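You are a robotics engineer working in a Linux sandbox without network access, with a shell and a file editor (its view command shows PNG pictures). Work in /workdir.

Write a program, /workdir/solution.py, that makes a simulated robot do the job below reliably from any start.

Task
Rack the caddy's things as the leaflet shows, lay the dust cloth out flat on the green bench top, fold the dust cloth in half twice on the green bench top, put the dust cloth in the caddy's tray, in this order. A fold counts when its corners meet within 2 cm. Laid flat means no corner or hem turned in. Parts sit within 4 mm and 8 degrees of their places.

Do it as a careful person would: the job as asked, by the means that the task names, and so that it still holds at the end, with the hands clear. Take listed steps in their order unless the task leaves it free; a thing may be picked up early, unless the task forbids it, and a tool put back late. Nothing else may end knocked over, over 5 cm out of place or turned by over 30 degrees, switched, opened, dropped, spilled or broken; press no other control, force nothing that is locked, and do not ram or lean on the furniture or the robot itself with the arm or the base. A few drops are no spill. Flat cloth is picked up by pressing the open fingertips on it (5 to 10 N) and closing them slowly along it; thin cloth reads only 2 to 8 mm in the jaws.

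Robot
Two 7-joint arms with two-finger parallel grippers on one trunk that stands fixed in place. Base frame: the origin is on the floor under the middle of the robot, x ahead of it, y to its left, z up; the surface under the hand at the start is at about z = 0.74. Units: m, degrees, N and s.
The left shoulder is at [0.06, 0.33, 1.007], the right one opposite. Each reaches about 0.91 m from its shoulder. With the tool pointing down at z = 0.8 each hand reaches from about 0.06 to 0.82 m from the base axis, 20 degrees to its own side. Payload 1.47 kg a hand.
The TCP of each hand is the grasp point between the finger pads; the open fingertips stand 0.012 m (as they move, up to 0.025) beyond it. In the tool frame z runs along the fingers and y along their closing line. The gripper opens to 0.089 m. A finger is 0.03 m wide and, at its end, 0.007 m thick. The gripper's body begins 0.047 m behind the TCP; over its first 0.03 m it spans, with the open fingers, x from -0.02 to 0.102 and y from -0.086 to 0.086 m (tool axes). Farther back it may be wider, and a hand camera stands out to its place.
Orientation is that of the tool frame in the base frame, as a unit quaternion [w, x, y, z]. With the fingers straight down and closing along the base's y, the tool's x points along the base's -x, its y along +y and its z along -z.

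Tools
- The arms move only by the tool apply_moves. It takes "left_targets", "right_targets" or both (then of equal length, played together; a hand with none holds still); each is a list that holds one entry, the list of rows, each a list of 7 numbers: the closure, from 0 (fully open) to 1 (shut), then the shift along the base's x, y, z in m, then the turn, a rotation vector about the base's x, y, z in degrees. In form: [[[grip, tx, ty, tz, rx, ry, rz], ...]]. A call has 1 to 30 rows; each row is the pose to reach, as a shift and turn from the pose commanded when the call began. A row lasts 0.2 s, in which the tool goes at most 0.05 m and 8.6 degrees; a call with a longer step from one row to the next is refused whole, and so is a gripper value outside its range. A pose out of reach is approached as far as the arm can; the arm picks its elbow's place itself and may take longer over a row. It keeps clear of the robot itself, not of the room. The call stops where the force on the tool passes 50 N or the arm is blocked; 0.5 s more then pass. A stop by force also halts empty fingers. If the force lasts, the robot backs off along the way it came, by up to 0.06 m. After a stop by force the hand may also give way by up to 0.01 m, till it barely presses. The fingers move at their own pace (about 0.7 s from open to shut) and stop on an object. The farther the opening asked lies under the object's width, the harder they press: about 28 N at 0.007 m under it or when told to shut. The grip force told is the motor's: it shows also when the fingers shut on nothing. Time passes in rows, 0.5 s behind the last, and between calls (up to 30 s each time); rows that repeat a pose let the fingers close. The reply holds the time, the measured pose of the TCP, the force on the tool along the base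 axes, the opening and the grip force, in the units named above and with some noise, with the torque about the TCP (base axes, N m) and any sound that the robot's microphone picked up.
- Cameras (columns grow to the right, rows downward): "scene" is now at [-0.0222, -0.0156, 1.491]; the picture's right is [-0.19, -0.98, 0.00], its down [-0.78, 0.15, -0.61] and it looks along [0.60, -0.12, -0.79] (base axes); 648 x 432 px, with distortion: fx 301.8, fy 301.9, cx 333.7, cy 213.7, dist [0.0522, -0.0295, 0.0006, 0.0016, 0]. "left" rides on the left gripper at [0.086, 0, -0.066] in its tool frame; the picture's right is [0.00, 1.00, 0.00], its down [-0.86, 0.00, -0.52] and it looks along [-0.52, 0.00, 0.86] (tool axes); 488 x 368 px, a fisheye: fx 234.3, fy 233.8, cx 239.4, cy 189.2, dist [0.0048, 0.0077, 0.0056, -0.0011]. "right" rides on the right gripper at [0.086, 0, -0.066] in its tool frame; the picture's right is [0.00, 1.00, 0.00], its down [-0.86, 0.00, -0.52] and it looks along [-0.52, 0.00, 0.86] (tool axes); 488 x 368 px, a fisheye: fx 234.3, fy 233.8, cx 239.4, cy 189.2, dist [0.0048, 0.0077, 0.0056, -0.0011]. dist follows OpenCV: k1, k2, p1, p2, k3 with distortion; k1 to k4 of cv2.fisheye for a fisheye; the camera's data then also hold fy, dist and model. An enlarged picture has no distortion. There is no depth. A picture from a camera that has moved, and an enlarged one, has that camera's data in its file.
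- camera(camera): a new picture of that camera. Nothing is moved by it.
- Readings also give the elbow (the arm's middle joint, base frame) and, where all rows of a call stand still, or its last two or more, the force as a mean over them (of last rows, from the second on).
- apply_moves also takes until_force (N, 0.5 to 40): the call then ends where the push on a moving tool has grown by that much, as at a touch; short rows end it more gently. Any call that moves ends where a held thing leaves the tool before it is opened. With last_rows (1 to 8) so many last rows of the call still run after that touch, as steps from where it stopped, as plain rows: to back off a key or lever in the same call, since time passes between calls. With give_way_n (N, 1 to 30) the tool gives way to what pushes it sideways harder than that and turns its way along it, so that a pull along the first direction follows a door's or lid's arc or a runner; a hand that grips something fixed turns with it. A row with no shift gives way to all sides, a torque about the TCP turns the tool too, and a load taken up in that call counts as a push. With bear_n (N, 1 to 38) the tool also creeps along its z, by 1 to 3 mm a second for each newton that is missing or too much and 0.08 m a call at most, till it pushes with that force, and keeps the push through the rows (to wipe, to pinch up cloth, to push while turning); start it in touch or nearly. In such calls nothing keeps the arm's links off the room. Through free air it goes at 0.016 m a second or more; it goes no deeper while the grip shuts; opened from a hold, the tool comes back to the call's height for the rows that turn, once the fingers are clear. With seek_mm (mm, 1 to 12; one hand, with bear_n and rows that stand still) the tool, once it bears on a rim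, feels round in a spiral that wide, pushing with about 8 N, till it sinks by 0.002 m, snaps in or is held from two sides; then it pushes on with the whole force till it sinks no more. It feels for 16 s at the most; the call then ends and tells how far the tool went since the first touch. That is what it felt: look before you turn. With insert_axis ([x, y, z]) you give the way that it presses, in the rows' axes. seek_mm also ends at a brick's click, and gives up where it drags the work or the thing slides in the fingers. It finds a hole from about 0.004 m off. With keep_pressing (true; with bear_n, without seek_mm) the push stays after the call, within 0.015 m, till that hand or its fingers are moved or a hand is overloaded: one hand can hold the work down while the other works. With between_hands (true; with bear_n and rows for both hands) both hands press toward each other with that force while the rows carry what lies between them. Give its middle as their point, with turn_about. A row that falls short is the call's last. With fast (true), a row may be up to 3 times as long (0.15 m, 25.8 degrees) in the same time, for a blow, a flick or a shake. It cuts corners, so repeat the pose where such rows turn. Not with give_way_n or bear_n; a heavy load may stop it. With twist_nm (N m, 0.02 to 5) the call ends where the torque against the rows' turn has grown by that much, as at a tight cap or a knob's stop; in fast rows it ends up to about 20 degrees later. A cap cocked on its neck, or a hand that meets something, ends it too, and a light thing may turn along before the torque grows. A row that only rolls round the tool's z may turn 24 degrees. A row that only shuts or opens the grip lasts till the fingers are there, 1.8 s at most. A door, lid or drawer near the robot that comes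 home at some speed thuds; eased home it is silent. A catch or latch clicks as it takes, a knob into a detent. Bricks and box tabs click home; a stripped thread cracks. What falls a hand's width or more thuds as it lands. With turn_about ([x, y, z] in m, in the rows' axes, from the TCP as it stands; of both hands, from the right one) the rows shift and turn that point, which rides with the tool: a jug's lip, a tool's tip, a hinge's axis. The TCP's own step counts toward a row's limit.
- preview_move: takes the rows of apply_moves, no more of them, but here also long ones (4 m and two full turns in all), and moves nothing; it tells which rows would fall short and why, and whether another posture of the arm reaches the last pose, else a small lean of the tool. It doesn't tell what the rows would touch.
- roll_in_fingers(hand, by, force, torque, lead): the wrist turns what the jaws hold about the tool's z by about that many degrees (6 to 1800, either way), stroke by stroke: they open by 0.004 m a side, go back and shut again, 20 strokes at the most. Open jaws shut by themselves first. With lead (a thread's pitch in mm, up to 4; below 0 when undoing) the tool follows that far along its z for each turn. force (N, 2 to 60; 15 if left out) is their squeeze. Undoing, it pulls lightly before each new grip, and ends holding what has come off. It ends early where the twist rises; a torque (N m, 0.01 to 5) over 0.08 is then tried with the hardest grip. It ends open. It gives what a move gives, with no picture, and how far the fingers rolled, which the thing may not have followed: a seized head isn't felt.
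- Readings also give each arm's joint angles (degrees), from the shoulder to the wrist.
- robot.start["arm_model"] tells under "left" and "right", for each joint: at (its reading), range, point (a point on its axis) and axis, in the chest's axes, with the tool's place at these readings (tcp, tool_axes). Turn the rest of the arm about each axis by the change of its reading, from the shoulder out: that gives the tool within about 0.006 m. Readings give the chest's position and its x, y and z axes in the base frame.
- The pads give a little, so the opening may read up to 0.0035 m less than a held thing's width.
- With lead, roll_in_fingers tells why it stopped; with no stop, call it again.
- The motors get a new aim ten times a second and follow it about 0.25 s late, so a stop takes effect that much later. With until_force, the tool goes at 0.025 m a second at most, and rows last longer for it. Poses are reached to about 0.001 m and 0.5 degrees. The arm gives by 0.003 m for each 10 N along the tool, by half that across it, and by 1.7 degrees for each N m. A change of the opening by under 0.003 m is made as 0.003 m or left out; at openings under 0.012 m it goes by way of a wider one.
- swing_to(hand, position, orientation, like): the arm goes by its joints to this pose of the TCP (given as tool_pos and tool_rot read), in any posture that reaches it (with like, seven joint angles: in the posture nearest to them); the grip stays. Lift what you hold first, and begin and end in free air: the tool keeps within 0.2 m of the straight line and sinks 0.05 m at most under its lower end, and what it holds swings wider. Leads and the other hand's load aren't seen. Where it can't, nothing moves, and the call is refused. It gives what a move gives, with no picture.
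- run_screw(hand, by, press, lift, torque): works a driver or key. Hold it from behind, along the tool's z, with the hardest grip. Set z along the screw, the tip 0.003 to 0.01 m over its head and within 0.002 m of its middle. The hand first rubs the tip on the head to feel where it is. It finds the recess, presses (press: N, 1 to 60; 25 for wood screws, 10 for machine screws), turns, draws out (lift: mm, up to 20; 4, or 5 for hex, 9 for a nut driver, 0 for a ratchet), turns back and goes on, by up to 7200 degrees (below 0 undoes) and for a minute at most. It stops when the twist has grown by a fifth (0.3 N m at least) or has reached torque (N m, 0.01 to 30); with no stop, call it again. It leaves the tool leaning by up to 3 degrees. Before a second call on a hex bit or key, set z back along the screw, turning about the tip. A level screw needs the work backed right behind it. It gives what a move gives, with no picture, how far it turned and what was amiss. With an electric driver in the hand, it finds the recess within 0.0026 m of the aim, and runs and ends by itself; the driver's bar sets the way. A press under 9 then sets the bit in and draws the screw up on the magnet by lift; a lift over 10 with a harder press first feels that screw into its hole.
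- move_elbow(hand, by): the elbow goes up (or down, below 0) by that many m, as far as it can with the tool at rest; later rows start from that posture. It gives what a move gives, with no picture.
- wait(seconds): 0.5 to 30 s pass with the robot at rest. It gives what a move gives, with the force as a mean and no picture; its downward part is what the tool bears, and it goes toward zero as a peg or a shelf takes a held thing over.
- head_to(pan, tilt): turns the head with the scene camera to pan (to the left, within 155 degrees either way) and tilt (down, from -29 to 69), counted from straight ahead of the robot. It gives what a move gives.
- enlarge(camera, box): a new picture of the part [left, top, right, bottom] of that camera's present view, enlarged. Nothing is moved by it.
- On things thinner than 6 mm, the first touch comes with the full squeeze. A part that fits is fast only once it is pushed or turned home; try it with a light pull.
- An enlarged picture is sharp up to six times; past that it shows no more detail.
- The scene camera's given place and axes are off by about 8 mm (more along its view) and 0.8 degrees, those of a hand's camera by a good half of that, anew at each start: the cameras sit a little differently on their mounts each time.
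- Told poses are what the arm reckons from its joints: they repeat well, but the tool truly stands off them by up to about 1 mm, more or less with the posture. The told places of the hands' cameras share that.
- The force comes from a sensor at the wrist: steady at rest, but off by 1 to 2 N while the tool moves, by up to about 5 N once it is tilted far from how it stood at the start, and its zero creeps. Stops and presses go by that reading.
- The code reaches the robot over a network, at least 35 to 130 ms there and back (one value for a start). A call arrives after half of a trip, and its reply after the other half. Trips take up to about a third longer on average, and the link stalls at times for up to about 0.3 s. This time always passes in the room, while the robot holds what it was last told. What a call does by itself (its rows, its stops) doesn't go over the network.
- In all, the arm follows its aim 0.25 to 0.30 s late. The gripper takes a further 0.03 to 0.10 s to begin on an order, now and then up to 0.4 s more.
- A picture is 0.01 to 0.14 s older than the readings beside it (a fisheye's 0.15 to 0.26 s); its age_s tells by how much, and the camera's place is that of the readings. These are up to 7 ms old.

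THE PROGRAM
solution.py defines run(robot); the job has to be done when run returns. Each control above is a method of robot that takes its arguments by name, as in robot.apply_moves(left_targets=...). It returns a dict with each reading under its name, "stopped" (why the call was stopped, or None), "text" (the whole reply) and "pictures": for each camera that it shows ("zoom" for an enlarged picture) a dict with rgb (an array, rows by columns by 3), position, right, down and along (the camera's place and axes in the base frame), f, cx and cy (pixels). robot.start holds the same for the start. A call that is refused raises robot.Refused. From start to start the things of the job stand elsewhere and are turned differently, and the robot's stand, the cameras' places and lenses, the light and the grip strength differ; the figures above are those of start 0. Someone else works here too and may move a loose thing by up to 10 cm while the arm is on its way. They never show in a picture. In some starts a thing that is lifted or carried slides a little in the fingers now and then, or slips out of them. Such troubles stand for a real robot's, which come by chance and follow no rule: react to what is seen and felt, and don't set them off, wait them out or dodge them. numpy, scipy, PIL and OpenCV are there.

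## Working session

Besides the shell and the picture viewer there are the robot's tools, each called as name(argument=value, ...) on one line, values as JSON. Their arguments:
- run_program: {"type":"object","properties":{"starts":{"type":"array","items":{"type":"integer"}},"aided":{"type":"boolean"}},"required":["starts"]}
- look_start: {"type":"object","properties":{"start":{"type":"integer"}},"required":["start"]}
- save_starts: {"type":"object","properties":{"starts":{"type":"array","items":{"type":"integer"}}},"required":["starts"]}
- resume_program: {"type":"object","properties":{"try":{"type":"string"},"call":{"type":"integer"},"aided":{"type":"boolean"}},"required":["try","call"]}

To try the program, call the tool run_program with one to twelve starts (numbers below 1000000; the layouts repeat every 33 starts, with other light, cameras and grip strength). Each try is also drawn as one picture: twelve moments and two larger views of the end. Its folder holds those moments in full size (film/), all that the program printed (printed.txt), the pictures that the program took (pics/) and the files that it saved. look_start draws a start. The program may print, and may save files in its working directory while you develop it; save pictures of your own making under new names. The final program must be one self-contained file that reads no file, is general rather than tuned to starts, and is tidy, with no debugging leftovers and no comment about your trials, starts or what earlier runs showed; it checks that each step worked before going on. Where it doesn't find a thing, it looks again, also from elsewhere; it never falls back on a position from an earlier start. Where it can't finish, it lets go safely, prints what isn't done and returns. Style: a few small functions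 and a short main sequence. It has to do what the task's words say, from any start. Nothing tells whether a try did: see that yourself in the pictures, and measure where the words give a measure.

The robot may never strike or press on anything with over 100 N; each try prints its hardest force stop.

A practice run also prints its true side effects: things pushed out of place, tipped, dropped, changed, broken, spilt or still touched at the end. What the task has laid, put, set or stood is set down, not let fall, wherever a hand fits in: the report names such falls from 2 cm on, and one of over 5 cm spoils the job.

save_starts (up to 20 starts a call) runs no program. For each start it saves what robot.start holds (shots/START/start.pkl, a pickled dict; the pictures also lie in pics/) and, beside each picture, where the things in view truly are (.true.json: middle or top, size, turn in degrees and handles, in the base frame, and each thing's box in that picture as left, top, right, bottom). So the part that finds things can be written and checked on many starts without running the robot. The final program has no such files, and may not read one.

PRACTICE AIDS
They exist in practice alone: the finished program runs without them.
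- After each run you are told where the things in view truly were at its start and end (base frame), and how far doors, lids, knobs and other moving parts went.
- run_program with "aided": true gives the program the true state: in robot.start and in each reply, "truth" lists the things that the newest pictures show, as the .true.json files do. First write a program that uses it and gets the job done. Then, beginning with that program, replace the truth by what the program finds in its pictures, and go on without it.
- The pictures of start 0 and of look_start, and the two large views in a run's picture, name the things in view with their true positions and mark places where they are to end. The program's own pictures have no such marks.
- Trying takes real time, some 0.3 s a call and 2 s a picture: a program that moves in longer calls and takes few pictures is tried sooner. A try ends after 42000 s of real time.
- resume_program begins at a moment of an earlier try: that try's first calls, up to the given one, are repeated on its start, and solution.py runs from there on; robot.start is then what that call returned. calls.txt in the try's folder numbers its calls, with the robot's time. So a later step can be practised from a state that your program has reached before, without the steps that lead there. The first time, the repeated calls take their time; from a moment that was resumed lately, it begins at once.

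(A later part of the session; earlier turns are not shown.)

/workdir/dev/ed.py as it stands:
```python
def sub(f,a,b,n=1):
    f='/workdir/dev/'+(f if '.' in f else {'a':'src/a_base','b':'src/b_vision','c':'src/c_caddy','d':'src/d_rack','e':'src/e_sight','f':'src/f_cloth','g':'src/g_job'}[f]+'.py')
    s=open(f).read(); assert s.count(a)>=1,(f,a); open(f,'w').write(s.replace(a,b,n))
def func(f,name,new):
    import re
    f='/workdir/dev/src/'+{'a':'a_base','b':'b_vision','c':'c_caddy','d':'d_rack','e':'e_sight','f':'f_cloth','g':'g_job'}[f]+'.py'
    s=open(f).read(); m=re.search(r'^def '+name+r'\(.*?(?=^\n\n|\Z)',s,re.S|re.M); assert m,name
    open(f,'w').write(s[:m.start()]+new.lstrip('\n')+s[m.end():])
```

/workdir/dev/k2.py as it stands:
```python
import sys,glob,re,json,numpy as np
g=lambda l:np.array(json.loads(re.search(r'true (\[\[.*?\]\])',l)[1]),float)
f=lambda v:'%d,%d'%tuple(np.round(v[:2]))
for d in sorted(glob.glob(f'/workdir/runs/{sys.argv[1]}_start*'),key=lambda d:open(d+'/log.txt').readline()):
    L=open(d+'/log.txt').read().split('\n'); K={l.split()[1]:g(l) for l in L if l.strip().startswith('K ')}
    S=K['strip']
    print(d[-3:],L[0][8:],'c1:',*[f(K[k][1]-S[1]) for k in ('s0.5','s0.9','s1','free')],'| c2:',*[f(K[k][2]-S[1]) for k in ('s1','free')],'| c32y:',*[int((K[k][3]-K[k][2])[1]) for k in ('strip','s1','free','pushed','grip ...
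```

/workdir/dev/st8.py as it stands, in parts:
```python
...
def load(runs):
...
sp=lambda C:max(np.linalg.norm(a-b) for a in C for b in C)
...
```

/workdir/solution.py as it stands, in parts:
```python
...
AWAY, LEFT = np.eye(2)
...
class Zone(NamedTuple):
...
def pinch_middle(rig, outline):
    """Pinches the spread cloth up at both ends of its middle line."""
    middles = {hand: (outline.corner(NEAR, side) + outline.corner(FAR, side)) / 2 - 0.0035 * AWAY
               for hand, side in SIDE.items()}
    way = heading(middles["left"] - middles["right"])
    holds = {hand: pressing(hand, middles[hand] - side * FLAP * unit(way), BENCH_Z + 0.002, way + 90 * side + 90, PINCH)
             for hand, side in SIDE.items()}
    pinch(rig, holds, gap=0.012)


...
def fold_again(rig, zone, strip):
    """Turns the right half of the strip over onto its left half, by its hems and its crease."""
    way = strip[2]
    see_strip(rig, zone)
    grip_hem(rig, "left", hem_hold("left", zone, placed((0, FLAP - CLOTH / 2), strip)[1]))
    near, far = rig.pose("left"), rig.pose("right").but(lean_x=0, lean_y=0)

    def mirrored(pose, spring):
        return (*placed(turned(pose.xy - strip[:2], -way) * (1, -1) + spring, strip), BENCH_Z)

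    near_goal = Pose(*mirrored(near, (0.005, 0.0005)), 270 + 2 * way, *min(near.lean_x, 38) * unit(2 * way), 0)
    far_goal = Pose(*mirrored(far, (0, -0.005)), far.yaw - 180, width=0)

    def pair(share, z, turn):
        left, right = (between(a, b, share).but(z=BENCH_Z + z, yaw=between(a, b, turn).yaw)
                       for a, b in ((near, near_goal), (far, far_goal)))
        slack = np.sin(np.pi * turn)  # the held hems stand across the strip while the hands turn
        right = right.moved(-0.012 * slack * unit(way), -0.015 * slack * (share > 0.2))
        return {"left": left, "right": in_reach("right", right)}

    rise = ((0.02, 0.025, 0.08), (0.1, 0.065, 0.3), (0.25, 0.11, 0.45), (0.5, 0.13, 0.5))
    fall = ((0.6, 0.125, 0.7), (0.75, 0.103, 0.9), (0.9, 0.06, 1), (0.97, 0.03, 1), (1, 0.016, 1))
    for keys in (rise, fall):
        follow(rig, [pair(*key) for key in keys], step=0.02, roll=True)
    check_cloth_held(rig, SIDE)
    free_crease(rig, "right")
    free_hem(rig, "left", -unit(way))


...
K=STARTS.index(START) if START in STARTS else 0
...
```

```bash
cd /workdir; dev/py st8.py 037; dev/py k2.py 037; dev/py br.py 037 | grep == | cut -c1-170; cat > dev/l.py <<'EOF'
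import glob,re,json,numpy as np
g=lambda l:np.array(json.loads(re.search(r'true (\[\[.*?\]\])',l)[1]),float)
for d in sorted(glob.glob(f'/workdir/runs/037_start*'),key=lambda d:open(d+'/log.txt').readline()):
    L=open(d+'/log.txt').read().split('\n'); K={l.split()[1]:g(l) for l in L if l.strip().startswith('K ')}
    K['flat']=[g(l) for l in L[:L.index('FLAT')] if ' true [[' in l][-1]
    print(d[-3:],L[0][8:],*[f"{k} {np.linalg.norm(K[k][1]-K[k][2]):.0f}/{np.linalg.norm(K[k][0]-K[k][3]):.0f} ({(K[k][0]-K[k][1])[1]:.0f},{(K[k][3]-K[k][2])[1]:.0f})" for k in('flat','stretch2','hang','touch','lay1','strip') if k in K])
EOF
dev/py l.py
```

```text
037/474 L S 3,10 -1,3 F -1,4 : 4,11 -5,-9 8,5 =24 | I -81,73 : 2,10 -2,-6 8,5 =17 z [1 4 6 9] H16
037/477 L S 1,9 4,1 F 0,2 : 1,9 -1,1 8,6 =11 | I -82,72 : -2,10 2,3 8,7 =15 z [1 3 5 8] H14
037/486 L S 1,10 0,2 F -4,1 : 1,10 -10,5 7,5 =12 | I -81,76 : -1,10 -8,4 4,4 =10 z [1 3 4 7] H11
037/493 L S 2,8 3,3 F -3,2 : 2,9 -3,-2 7,7 =16 | I -82,75 : -1,10 -1,2 3,7 =10 z [1 3 5 6] H11
037/467 N S 2,8 2,2 F 0,1 : 1,8 -1,1 6,6 =9 | I -88,68 : -1,12 2,5 3,7 =13 z [1 3 3 5] H13
037/475 N S 2,8 1,2 F -1,1 : 2,9 -5,-2 7,1 =13 | I -83,71 : 0,11 -2,6 3,-1 =11 z [1 3 4 6] H11
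037/481 N S 2,10 1,2 F -4,1 : 2,10 -6,-2 11,9 =15 | I -80,70 : 1,9 -3,0 10,11 =15 z [1 3 5 5] H15
037/488 N S 2,10 2,6 F -2,5 : 3,9 -6,-4 8,0 =16 | I -83,72 : -1,8 -2,3 4,-2 =10 z [1 3 4 7] H10
037/473 S S 4,11 5,6 F -3,-1 : 3,12 -6,4 13,5 =14 | I -88,71 : -2,11 -2,12 10,3 =17 z [1 3 2 4] H18
037/476 S S 9,24 -19,22 F 6,15 : 12,22 19,14 -3,-24 =37 | I -104,44 : -1,25 15,32 1,-30 =37 z [ 7  1  2 23] H37
037/485 S S 3,10 2,6 F 0,-1 : 3,11 6,9 2,-3 =11 | I -86,76 : -1,9 2,10 3,-6 =10 z [1 3 3 7] H10
037/490 S S 3,7 0,0 F -3,2 : 3,7 -2,-2 7,6 =12 | I -83,74 : -1,8 1,2 6,7 =12 z [1 3 4 6] H12
L F 4 [ 2.   9.8 -4.8 -1.2  7.5  5.8 15.8] [1.2 0.8 3.3 5.1 0.5 0.8 5. ]
L I 4 [-0.5 10.  -2.2  0.8  5.8  5.8 13.2] [1.5 0.  3.6 4.  2.3 1.3 3. ]
N F 4 [ 2.   9.  -4.5 -1.8  8.   4.  13.4] [0.7 0.7 2.1 1.8 1.9 3.7 2.4]
N I 4 [-0.2 10.  -1.2  3.5  5.   3.8 12.2] [0.8 1.6 1.9 2.3 2.9 5.4 2. ]
S F 4 [ 5.2 13.   4.2  6.2  4.8 -4.  18.8] [ 3.9  5.5  9.5  5.9  5.9 12.1 10.5]
S I 4 [-1.2 13.2  4.  14.   5.  -6.5 18.9] [ 0.4  6.9  6.5 11.   3.4 14.4 10.5]
477 L c1: 0,1 0,0 0,2 0,2 | c2: 21,3 -1,3 | c32y: 1 3 6 7 6 5 | c21y 1 1 3 4 | c30x 6 6 3 4
486 L c1: 2,3 2,3 0,2 -4,1 | c2: 14,-2 -14,6 | c32y: 2 5 5 2 3 3 | c21y 5 5 6 6 | c30x -4 -4 -3 2
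474 L c1: -1,-1 -1,-1 0,4 -1,4 | c2: 11,-10 -6,-5 | c32y: 3 2 5 7 4 5 | c21y -9 -9 -5 -5 | c30x -1 -1 -2 4
493 L c1: 0,0 0,0 1,2 -3,2 | c2: 11,-6 -6,0 | c32y: 3 2 7 9 7 7 | c21y -2 -2 1 2 | c30x 2 -2 2 8
475 N c1: 1,0 1,1 1,1 -1,1 | c2: 11,-9 -6,-1 | c32y: 2 4 1 2 -1 0 | c21y -2 0 4 3 | c30x 0 1 -3 2
488 N c1: 2,4 2,4 2,5 -2,5 | c2: 12,-7 -8,1 | c32y: 6 1 0 0 -2 -2 | c21y -4 -3 1 2 | c30x -1 0 2 3
467 N c1: 0,-1 0,-1 0,1 0,1 | c2: 16,1 -1,2 | c32y: 2 3 6 6 6 5 | c21y 1 3 6 6 | c30x 4 3 3 4
481 N c1: 0,-1 1,1 0,1 -4,1 | c2: 11,-8 -10,-1 | c32y: 2 3 9 10 10 10 | c21y -2 -2 0 0 | c30x 3 3 1 6
490 S c1: -1,-1 -1,-1 1,2 -3,2 | c2: 12,-7 -5,0 | c32y: 0 5 6 9 7 8 | c21y -2 -2 1 0 | c30x 2 2 2 4
473 S c1: 0,-2 0,-2 0,-1 -3,-1 | c2: 12,0 -9,3 | c32y: 6 0 5 4 3 3 | c21y 4 7 12 12 | c30x 4 3 5 7
476 S c1: 8,15 8,15 6,15 6,15 | c2: 34,18 25,29 | c32y: 22 -27 -24 -27 -38 -39 | c21y 14 18 19 20 | c30x 4 -4 -2 -1
485 S c1: -1,-2 -1,-2 0,-1 0,-1 | c2: 20,0 6,8 | c32y: 6 1 -3 -3 -6 -5 | c21y 9 9 12 11 | c30x 5 4 4 4
== 474(12) L take8 lay d82 d12 
== 477(15) L take12 ~ !LOST t=64.0 r:[0.4502, -0.5019, 0.8381] [-40.0, 0.0, -0.0] F[0.0, 0.1, ~ !LOST t=89.5 r:[0.4495, -0.5025, 0.838] [-40.0, -0.0, 0.0] F[0.2, 0.3,  ~ 
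== 486(24) L take8 lay d83 d13 
== 493(31) L take8 lay d85 d13 
== 467(5) N take9 !NOTE WRONG sponge 0.0065 !NOTE WRONG blue pot 0.0064 ~ !LOST t=83.7 r:[0.4496, -0.3986, 0.8439] [16.0, 0.0, 0.0] F[0.1, -0.2,  lay d82 d11 
== 475(13) N take9 !PUT BACK t=278.5 r:[0.6879, -0.4779, 0.8043] [110.0, 0.0, -0.0] F[-0.8 lay d80 d9 d10 
== 481(19) N take8 nudged lay d81 d11 
== 488(26) N take8 lay d83 d12 
== 473(11) S take8 lay d85 d12 d11 
== 476(14) S take8 lay d104 d15 d16 
== 485(23) S take8 lay d79 d13 d13 d12 
== 490(28) S take8 nudged lay d81 d14 d13 
477 L flat 336/338 (10,8) hang 330/339 (11,2) touch 335/341 (9,3) lay1 333/341 (9,1) strip 333/341 (9,1)
486 L flat 333/338 (9,4) hang 331/341 (11,1) touch 333/341 (9,1) lay1 333/342 (10,1) strip 333/341 (10,2)
474 L flat 332/339 (11,4) hang 329/340 (12,1) touch 333/341 (11,3) lay1 334/341 (10,3) strip 334/341 (10,3)
493 L flat 334/337 (11,8) hang 334/340 (10,4) touch 336/341 (8,3) lay1 336/342 (9,3) strip 336/341 (8,3)
475 N flat 336/339 (5,2) hang 333/340 (10,3) touch 336/341 (8,3) lay1 336/342 (8,2) strip 336/342 (8,2)
488 N flat 336/340 (10,6) hang 334/340 (12,6) touch 337/341 (11,7) lay1 338/342 (10,6) strip 338/342 (10,6)
467 N flat 336/338 (6,4) hang 333/342 (10,1) touch 335/342 (9,2) lay1 336/342 (8,2) strip 336/342 (8,2)
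481 N flat 334/339 (11,6) hang 333/341 (11,3) touch 334/341 (10,3) lay1 335/342 (10,3) strip 335/343 (10,2)
490 S flat 333/338 (2,-3) stretch2 336/338 (0,-2) hang 333/341 (9,1) touch 335/342 (8,1) lay1 334/342 (7,0) strip 334/342 (7,0)
473 S flat 338/338 (8,8) stretch2 338/338 (6,6) hang 332/340 (13,5) touch 336/341 (13,8) lay1 337/342 (11,6) strip 337/341 (11,6)
476 S flat 335/337 (17,15) stretch2 335/337 (18,16) hang 336/341 (28,22) touch 338/341 (27,23) lay1 337/343 (25,22) strip 337/342 (24,22)
485 S flat 337/337 (9,9) stretch2 338/337 (9,10) hang 331/340 (11,2) touch 337/341 (11,7) lay1 337/341 (10,6) strip 337/341 (10,6)
```

```bash
cd /workdir; sed -n '/^zone/,/^strip/p' runs/037_start476/log.txt | cut -c1-170; python3 - <<'EOF'
import glob,cv2,json,numpy as np
P=[p for p in sorted(glob.glob(f'/workdir/runs/037_start476/pics/*_zoom.png'))]
Z=[p for p in P if json.load(open(p[:-3]+'json'))['position'][2]<1.3]
ims=[cv2.imread(p)[40:420,54:434] for p in Z[2:7]]
S=[cv2.resize(cv2.imread(p),(475,318)) for p in P if p not in Z][:4]
cv2.imwrite('/tmp/a.png',np.vstack([np.hstack(ims),np.hstack(S)]))
EOF
```

```text
zone 0.251 -0.05 true 0.251
pinched t=264.1 l:[0.3719, 0.3724, 0.7743] [96.0, 0.0, 0.0] F[-0.8, 0.2, 0.3] T[-0.02, -0.14, 0.0] w0.0026 g6.7 r:[0.3524, 0.2037, 0.7743] [96.0, -3.0, 30.0] F[0.4, -0.1,
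taut
seen t 293.7 c [109. -75.] size [236. 326.] yaw -4.1 area 0.658 dent 104
   true [[252, 91, 1], [-8, 101, -84], [-29, -198, -106], [207, -247, 1]] top 0.756 open 0.75 spread 409
seen t 316.0 c [174. -60.] size [333. 332.] yaw 0.5 area 0.964 dent 15
   true [[346, 124, 1], [3, 107, 1], [14, -228, 1], [352, -213, 1]] top 0.745 open 1.0 spread 484
FLAT
  K stretched true [[346, 124, 1], [4, 109, 1], [14, -231, 1], [352, -213, 1]] top 0.745 open 1.0 spread 486
seen t 336.3 c [174. -61.] size [332. 332.] yaw 0.4 area 0.959 dent 16
   true [[346, 124, 1], [4, 106, 1], [14, -229, 1], [352, -213, 1]] top 0.745 open 1.0 spread 485
  K stretch2 true [[346, 124, 1], [4, 106, 1], [14, -229, 1], [352, -213, 1]] top 0.745 open 1.0 spread 485
pinched t=354.2 l:[0.4249, 0.0918, 0.7681] [-89.0, -0.0, -0.0] F[-0.3, -0.3, 0.0] T[-0.02, -0.06, -0.01] w0.0023 g24.6 r:[0.4295, -0.1993, 0.7684] [91.0, 0.0, -0.0] F[0.2
  K hang true [[-5, 132, 13], [-15, 104, 11], [-9, -231, 34], [-5, -209, 10]] top 0.92 open 0.15 spread 363
  K touch true [[-10, 131, -49], [-9, 104, -51], [-8, -233, -28], [-5, -210, -59]] top 0.855 open 0.14 spread 364
  K lay1 true [[14, 149, 1], [6, 124, 3], [-16, -212, -1], [-35, -190, -5]] top 0.767 open 0.49 spread 362
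strip [ 0.0693 -0.0493 -9.4623] size [161. 342.] corners [ 19. 145.] [ -35. -230.]
```

View /tmp/a.png

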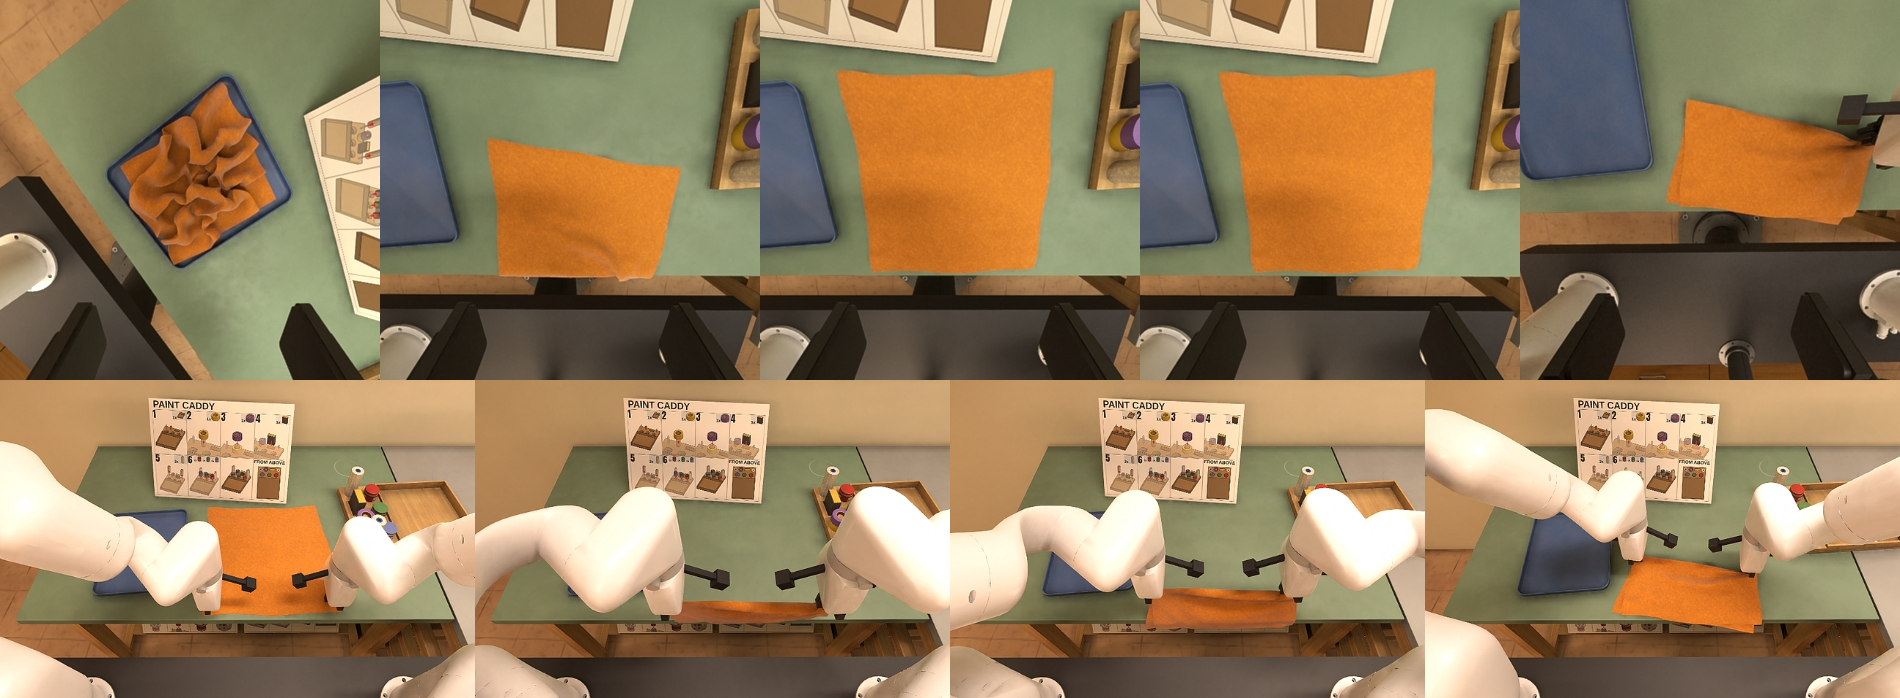

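```bash
cd /workdir; cat > dev/l.py <<'EOF'
import glob,re,json,numpy as np
g=lambda l:np.array(json.loads(re.search(r'true (\[\[.*?\]\])',l)[1]),float)
rows=[]
for d in sorted(glob.glob('/workdir/runs/0[23]*_start*')):
  try:
    L=open(d+'/log.txt').read().split('\n'); i=L.index('FLAT'); x0=float([l for l in L if l.startswith('zone')][0].split()[4])
    j=[k for k in range(i,len(L)) if L[k].startswith('pinched')][0]; A=[g(l) for l in L[:j] if ' true [[' in l][-1]
    P=[json.loads(m) for m in re.findall(r'[lr]:(\[.*?\])',L[j])]; W=re.findall(r' w([\d.]+)',L[j])
    b=[k for k,l in enumerate(L) if l.startswith('strip')][0]; S=g([l for l in L[b:] if ' true [[' in l][0])
    rows.append([int(d.split('/')[-1][:3]),int(d.split('start')[1]),(P[0][0]-x0)*1000-(A[0,0]+A[1,0])/2,(P[1][0]-x0)*1000-(A[2,0]+A[3,0])/2,*(S[0]-S[1])[:2],*(S[3]-S[2])[:2],(A[0,1]+A[3,1]-A[1,1]-A[2,1])/2])
  except Exception as e: pass
R=np.array(rows); np.set_printoptions(suppress=True,precision=1,linewidth=200)
for r in np.unique(R[:,0]): m=R[R[:,0]==r]; print(int(r),len(m),'off L,R',m[:,2:4].mean(0),'min',m[:,2:4].min(0),'max',m[:,2:4].max(0),'S',m[:,4:8].mean(0))
print(R[(abs(R[:,4])>7)|(abs(R[:,6])>7)]); print(R[np.argsort(R[:,3])[:8]]); print(R[np.argsort(-R[:,8])[:5]])
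EOF
dev/py l.py
```

```text
21 12 off L,R [-4.3 -6.3] min [-7.1 -8.8] max [-1.4 -1.8] S [ 7.7 11.2 -0.3  7.5]
23 12 off L,R [-3.9 -5.3] min [ -8.2 -10. ] max [-0.3 -1.5] S [2.1 9.8 1.5 2.3]
24 12 off L,R [-4.6 -5.1] min [ -7.8 -10.3] max [-1.2 -1. ] S [2.3 9.6 2.2 3.4]
25 12 off L,R [-2.7 -4. ] min [-7.8 -9.5] max [ 0.1 -0.5] S [1.  9.4 1.4 3. ]
27 11 off L,R [-1.8 -2.1] min [-5.2 -5.3] max [0.8 0.4] S [2.3 9.7 0.8 3.2]
28 9 off L,R [-0.9 -1.3] min [-4.5 -2.7] max [0.9 0.2] S [2.4 9.1 1.3 2.1]
29 11 off L,R [-0.3 -2.1] min [-2.2 -4.1] max [1.8 0.3] S [1.8 9.5 1.5 2.4]
32 12 off L,R [-1.5 -1.7] min [-4.3 -4.6] max [1.9 1.4] S [2.4 8.9 1.2 2.8]
33 12 off L,R [-0.8 -1.7] min [-3.4 -4.3] max [1.7 0.3] S [1.9 9.7 0.1 2.7]
34 12 off L,R [-2.4 -2.3] min [-5.7 -4.6] max [-0.   0.4] S [2.8 9.8 1.8 3.4]
35 12 off L,R [-2.1 -3.1] min [-5.2 -4.7] max [ 1.3 -0.6] S [2.2 9.6 1.8 2.7]
36 12 off L,R [-2.5 -3. ] min [-6. -6.] max [ 0.6 -0.7] S [2.5 9.8 1.8 3. ]
37 12 off L,R [-2.9 -2.9] min [-5.4 -5.7] max [-1.  -0.7] S [ 2.8 10.4  0.   4.6]
[[ 21.   14.   -2.6  -6.1   8.    9.    0.    8.    7. ]
 [ 21.   38.   -4.2  -5.5  24.    8.    2.   11.    8.5]
 [ 21.   44.   -5.7  -8.8  11.   28.  -25.   27.   10. ]
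 [ 21.   52.   -1.4  -1.8  21.    7.    4.    9.   10.5]
 [ 21.   59.   -3.2  -5.4  18.    4.    8.    4.   10.5]
 [ 24.   29.   -3.6  -3.3   6.   20.  -11.   14.   16. ]
 [ 24.   59.   -3.6  -4.3   3.    6.   14.   -1.   10. ]
 [ 24.    7.   -7.8  -7.8   0.    7.    8.    2.   12. ]
 [ 25.    7.   -7.8  -9.5 -16.    3.   -2.   -4.    9. ]
 [ 37.  476.   -1.1  -4.5   9.   24.  -19.   22.   17. ]]
[[ 24.   44.   -7.1 -10.3   3.   10.    4.    3.    6.5]
 [ 23.    7.   -8.2 -10.   -1.    7.    5.   -3.    7. ]
 [ 25.    7.   -7.8  -9.5 -16.    3.   -2.   -4.    9. ]
 [ 21.   44.   -5.7  -8.8  11.   28.  -25.   27.   10. ]
 [ 21.    7.   -7.1  -8.5   1.   20.   -6.   17.   10. ]
 [ 24.    7.   -7.8  -7.8   0.    7.    8.    2.   12. ]
 [ 21.    9.   -2.1  -7.6   2.   12.    0.    5.   15.5]
 [ 21.   28.   -4.7  -7.3   2.    8.    3.    0.   10.5]]
[[ 29.   58.   -2.2  -3.6   2.   11.    4.    3.   21. ]
 [ 36.  442.   -1.3  -5.    4.   11.    0.    4.   19.5]
 [ 37.  476.   -1.1  -4.5   9.   24.  -19.   22.   17. ]
 [ 34.  282.   -1.4  -0.3   3.    8.    1.    4.   17. ]
 [ 24.   29.   -3.6  -3.3   6.   20.  -11.   14.   16. ]]
```

```bash
cd /workdir; cat > dev/l.py <<'EOF'
from st8 import *
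R=[r for r in load(['034','035','036','037']) if 'H' in r and r['v']!='B' and r['s']!='037/476']
spring={'034':(6,5),'035':(6,4),'036':(4,3.5),'037':(5,.5)}
def S(r,k,e,x):
    s=spring[r['s'][:3]]; C=r[k].copy(); C[2:,1]+=1.2*(e-s[1]); C[2:,0]+=x-s[0]; return sp(C)
for e in (0,1,1.5,2,3):
    for x in (4,6):
        a=np.array([[S(r,k,e,x) for r in R] for k in 'FPI'])
        print(e,x,np.mean(1/(1+np.exp((20-a)/1.5)),axis=1).round(3),np.sort(a[0])[-3:].round(),np.sort(a[2])[-4:].round())
EOF
dev/py l.py; grep "LOST\|PUT BACK\|^take" runs/037_start477/log.txt runs/037_start475/log.txt | cut -c14-140
```

```text
0 4 [0.138 0.107 0.068] [21. 23. 25.] [18. 19. 19. 21.]
0 6 [0.113 0.092 0.081] [20. 22. 24.] [19. 20. 20. 20.]
1 4 [0.11  0.088 0.077] [20. 22. 24.] [20. 20. 20. 20.]
1 6 [0.09  0.079 0.094] [19. 21. 23.] [19. 20. 20. 21.]
1.5 4 [0.098 0.082 0.086] [20. 22. 23.] [20. 20. 20. 20.]
1.5 6 [0.082 0.075 0.106] [19. 21. 22.] [19. 20. 21. 21.]
2 4 [0.089 0.078 0.099] [19. 21. 23.] [19. 21. 21. 21.]
2 6 [0.076 0.074 0.121] [20. 20. 22.] [20. 21. 21. 22.]
3 4 [0.076 0.074 0.132] [19. 21. 22.] [20. 22. 22. 22.]
3 6 [0.069 0.077 0.16 ] [19. 21. 21.] [20. 22. 22. 23.]
t477/log.txt:take yellow tape True t=56.9 r:[0.6547, -0.506, 0.7554] [-20.0, -0.0, -0.0] F[0.0, 0.1, 0.1] T[-0.01, 0.0, 0.01] w
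t477/log.txt:LOST t=64.0 r:[0.4502, -0.5019, 0.8381] [-40.0, 0.0, -0.0] F[0.0, 0.1, 0.1] T[-0.02, -0.01, 0.0] w0.0416 g0.0 
t477/log.txt:take yellow tape True t=82.3 r:[0.6486, -0.5153, 0.7548] [-20.0, 0.0, 0.0] F[0.0, 0.3, 0.4] T[-0.05, 0.0, 0.0] w0.
t477/log.txt:LOST t=89.5 r:[0.4495, -0.5025, 0.838] [-40.0, -0.0, 0.0] F[0.2, 0.3, 0.0] T[-0.04, 0.03, 0.0] w0.042 g0.1 
t477/log.txt:take yellow tape False t=105.9 r:[0.6534, -0.5166, 0.8855] [-0.0, 0.0, 0.0] F[-0.4, 0.3, 0.0] T[-0.03, -0.04, 0.01
t477/log.txt:take yellow tape True t=121.3 r:[0.6545, -0.5188, 0.7535] [-15.0, 0.0, 0.0] F[-0.4, 0.3, 0.4] T[-0.02, -0.07, 0.01
t477/log.txt:take purple tape True t=148.4 r:[0.6574, -0.4258, 0.7556] [-30.0, 0.0, 0.0] F[-0.5, 0.2, 0.3] T[-0.02, -0.07, 0.01
t477/log.txt:take sponge True t=175.6 r:[0.727, -0.4661, 0.8071] [-0.0, 0.0, -0.0] F[-1.5, 0.2, 3.0] T[0.01, -0.04, 0.02] w0.01
t477/log.txt:take sleeve True t=202.5 r:[0.5815, -0.4658, 0.8318] [-90.0, -0.0, 0.0] F[-0.2, 0.1, 2.9] T[-0.01, 0.01, 0.0] w0.0
t477/log.txt:take sleeve True t=226.2 r:[0.5837, -0.3916, 0.8325] [-90.0, 0.0, -0.0] F[-0.1, 0.1, 2.8] T[-0.03, -0.03, 0.01] w0
t477/log.txt:take blue pot True t=253.8 r:[0.7302, -0.3943, 0.7869] [-90.0, 0.0, -0.0] F[-0.7, -0.1, 0.6] T[0.01, -0.08, 0.01] 
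t477/log.txt:LOST t=261.7 r:[0.5062, -0.5378, 0.835] [-0.0, 0.0, -0.0] F[-0.5, -0.1, 0.4] T[0.03, -0.07, 0.01] w0.0368 g0.1 
t477/log.txt:take blue pot True t=274.2 r:[0.5835, -0.4766, 0.7869] [-90.0, 0.0, -0.0] F[-0.5, 0.0, 0.4] T[0.01, -0.06, 0.01] w
t477/log.txt:take green pot True t=299.2 r:[0.7249, -0.5401, 0.7852] [-90.0, -0.0, 0.0] F[0.0, 0.2, 0.7] T[-0.02, -0.03, 0.0] w
t477/log.txt:take red pot True t=324.4 r:[0.581, -0.5391, 0.7888] [-50.0, 0.0, 0.0] F[-0.9, 0.5, 3.0] T[-0.07, 0.03, 0.0] w0.04
t475/log.txt:take yellow tape True t=56.9 r:[0.6183, -0.3514, 0.7546] [90.0, -0.0, -0.0] F[0.0, 0.2, -0.3] T[-0.02, 0.0, 0.0] w
t475/log.txt:take purple tape True t=86.5 r:[0.5369, -0.3736, 0.7545] [80.0, -0.0, -0.0] F[0.3, -0.1, 0.2] T[-0.01, 0.05, 0.0] 
t475/log.txt:take sponge True t=114.1 r:[0.5503, -0.2911, 0.8065] [109.0, -0.0, 0.0] F[-0.1, 0.1, 0.5] T[-0.04, -0.06, 0.01] w0
t475/log.txt:take sleeve True t=141.2 r:[0.5258, -0.4533, 0.8317] [20.0, -0.0, -0.0] F[0.9, -0.5, 2.8] T[0.01, 0.0, 0.0] w0.024
t475/log.txt:take sleeve True t=182.5 r:[0.5991, -0.4294, 0.8321] [110.0, 0.0, 0.0] F[-0.1, 0.2, 3.2] T[-0.07, -0.02, -0.01] w0
t475/log.txt:take blue pot True t=235.8 r:[0.475, -0.3115, 0.7864] [-70.0, 0.0, -0.0] F[0.0, -0.3, 0.2] T[0.04, -0.02, 0.01] w0
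t475/log.txt:PUT BACK t=278.5 r:[0.6879, -0.4779, 0.8043] [110.0, 0.0, -0.0] F[-0.8, -0.2, -0.1] T[-0.03, 0.03, 0.01] w0.042 g1
t475/log.txt:take blue pot True t=324.4 r:[0.4785, -0.3164, 0.7859] [110.0, 0.0, -0.0] F[-0.3, 0.1, 0.2] T[-0.03, -0.05, 0.01] 
t475/log.txt:take green pot True t=384.2 r:[0.6282, -0.2722, 0.787] [-70.0, -0.0, 0.0] F[0.0, 0.3, 0.3] T[-0.04, 0.0, 0.0] w0.0
t475/log.txt:take red pot True t=414.1 r:[0.67, -0.4086, 0.7874] [60.0, -0.0, -0.0] F[0.6, -0.1, 0.5] T[0.01, 0.08, 0.0] w0.041
```

```bash
cd /workdir/dev; cat > l.py <<'EOF'
from ed import *
sub('f','mirrored(near, (0.005, 0.0005))','mirrored(near, (0.005, 0.0015))')
sub('f','/ 2 - 0.0035 * AWAY','/ 2 - 0.001 * AWAY')
EOF
python3 l.py; cd ..; cat dev/src/[a-y]_*.py > solution.py; cp solution.py dev/final_v1.py; python3 -m pyflakes solution.py 2>&1 | head; python3 -c "import solution" ; rm -rf __pycache__; awk 'length>120' solution.py | wc -l; wc -l solution.py; grep -n "DRAW_AT\|print(" solution.py
cat > dev/judge.py <<'EOF'
"""judge.py: reads pasted 'start N ... truly, at the end' text from a file"""
EOF
ls runs/037_start467
```

```text
python3.13: No module named pyflakes
0
1269 solution.py
1264:        print(f"Stopped, because {failure}. Not done: {', '.join(to_do)}.")
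calls.txt
film
film.png
log.txt
pics
printed.txt
solution.py
```

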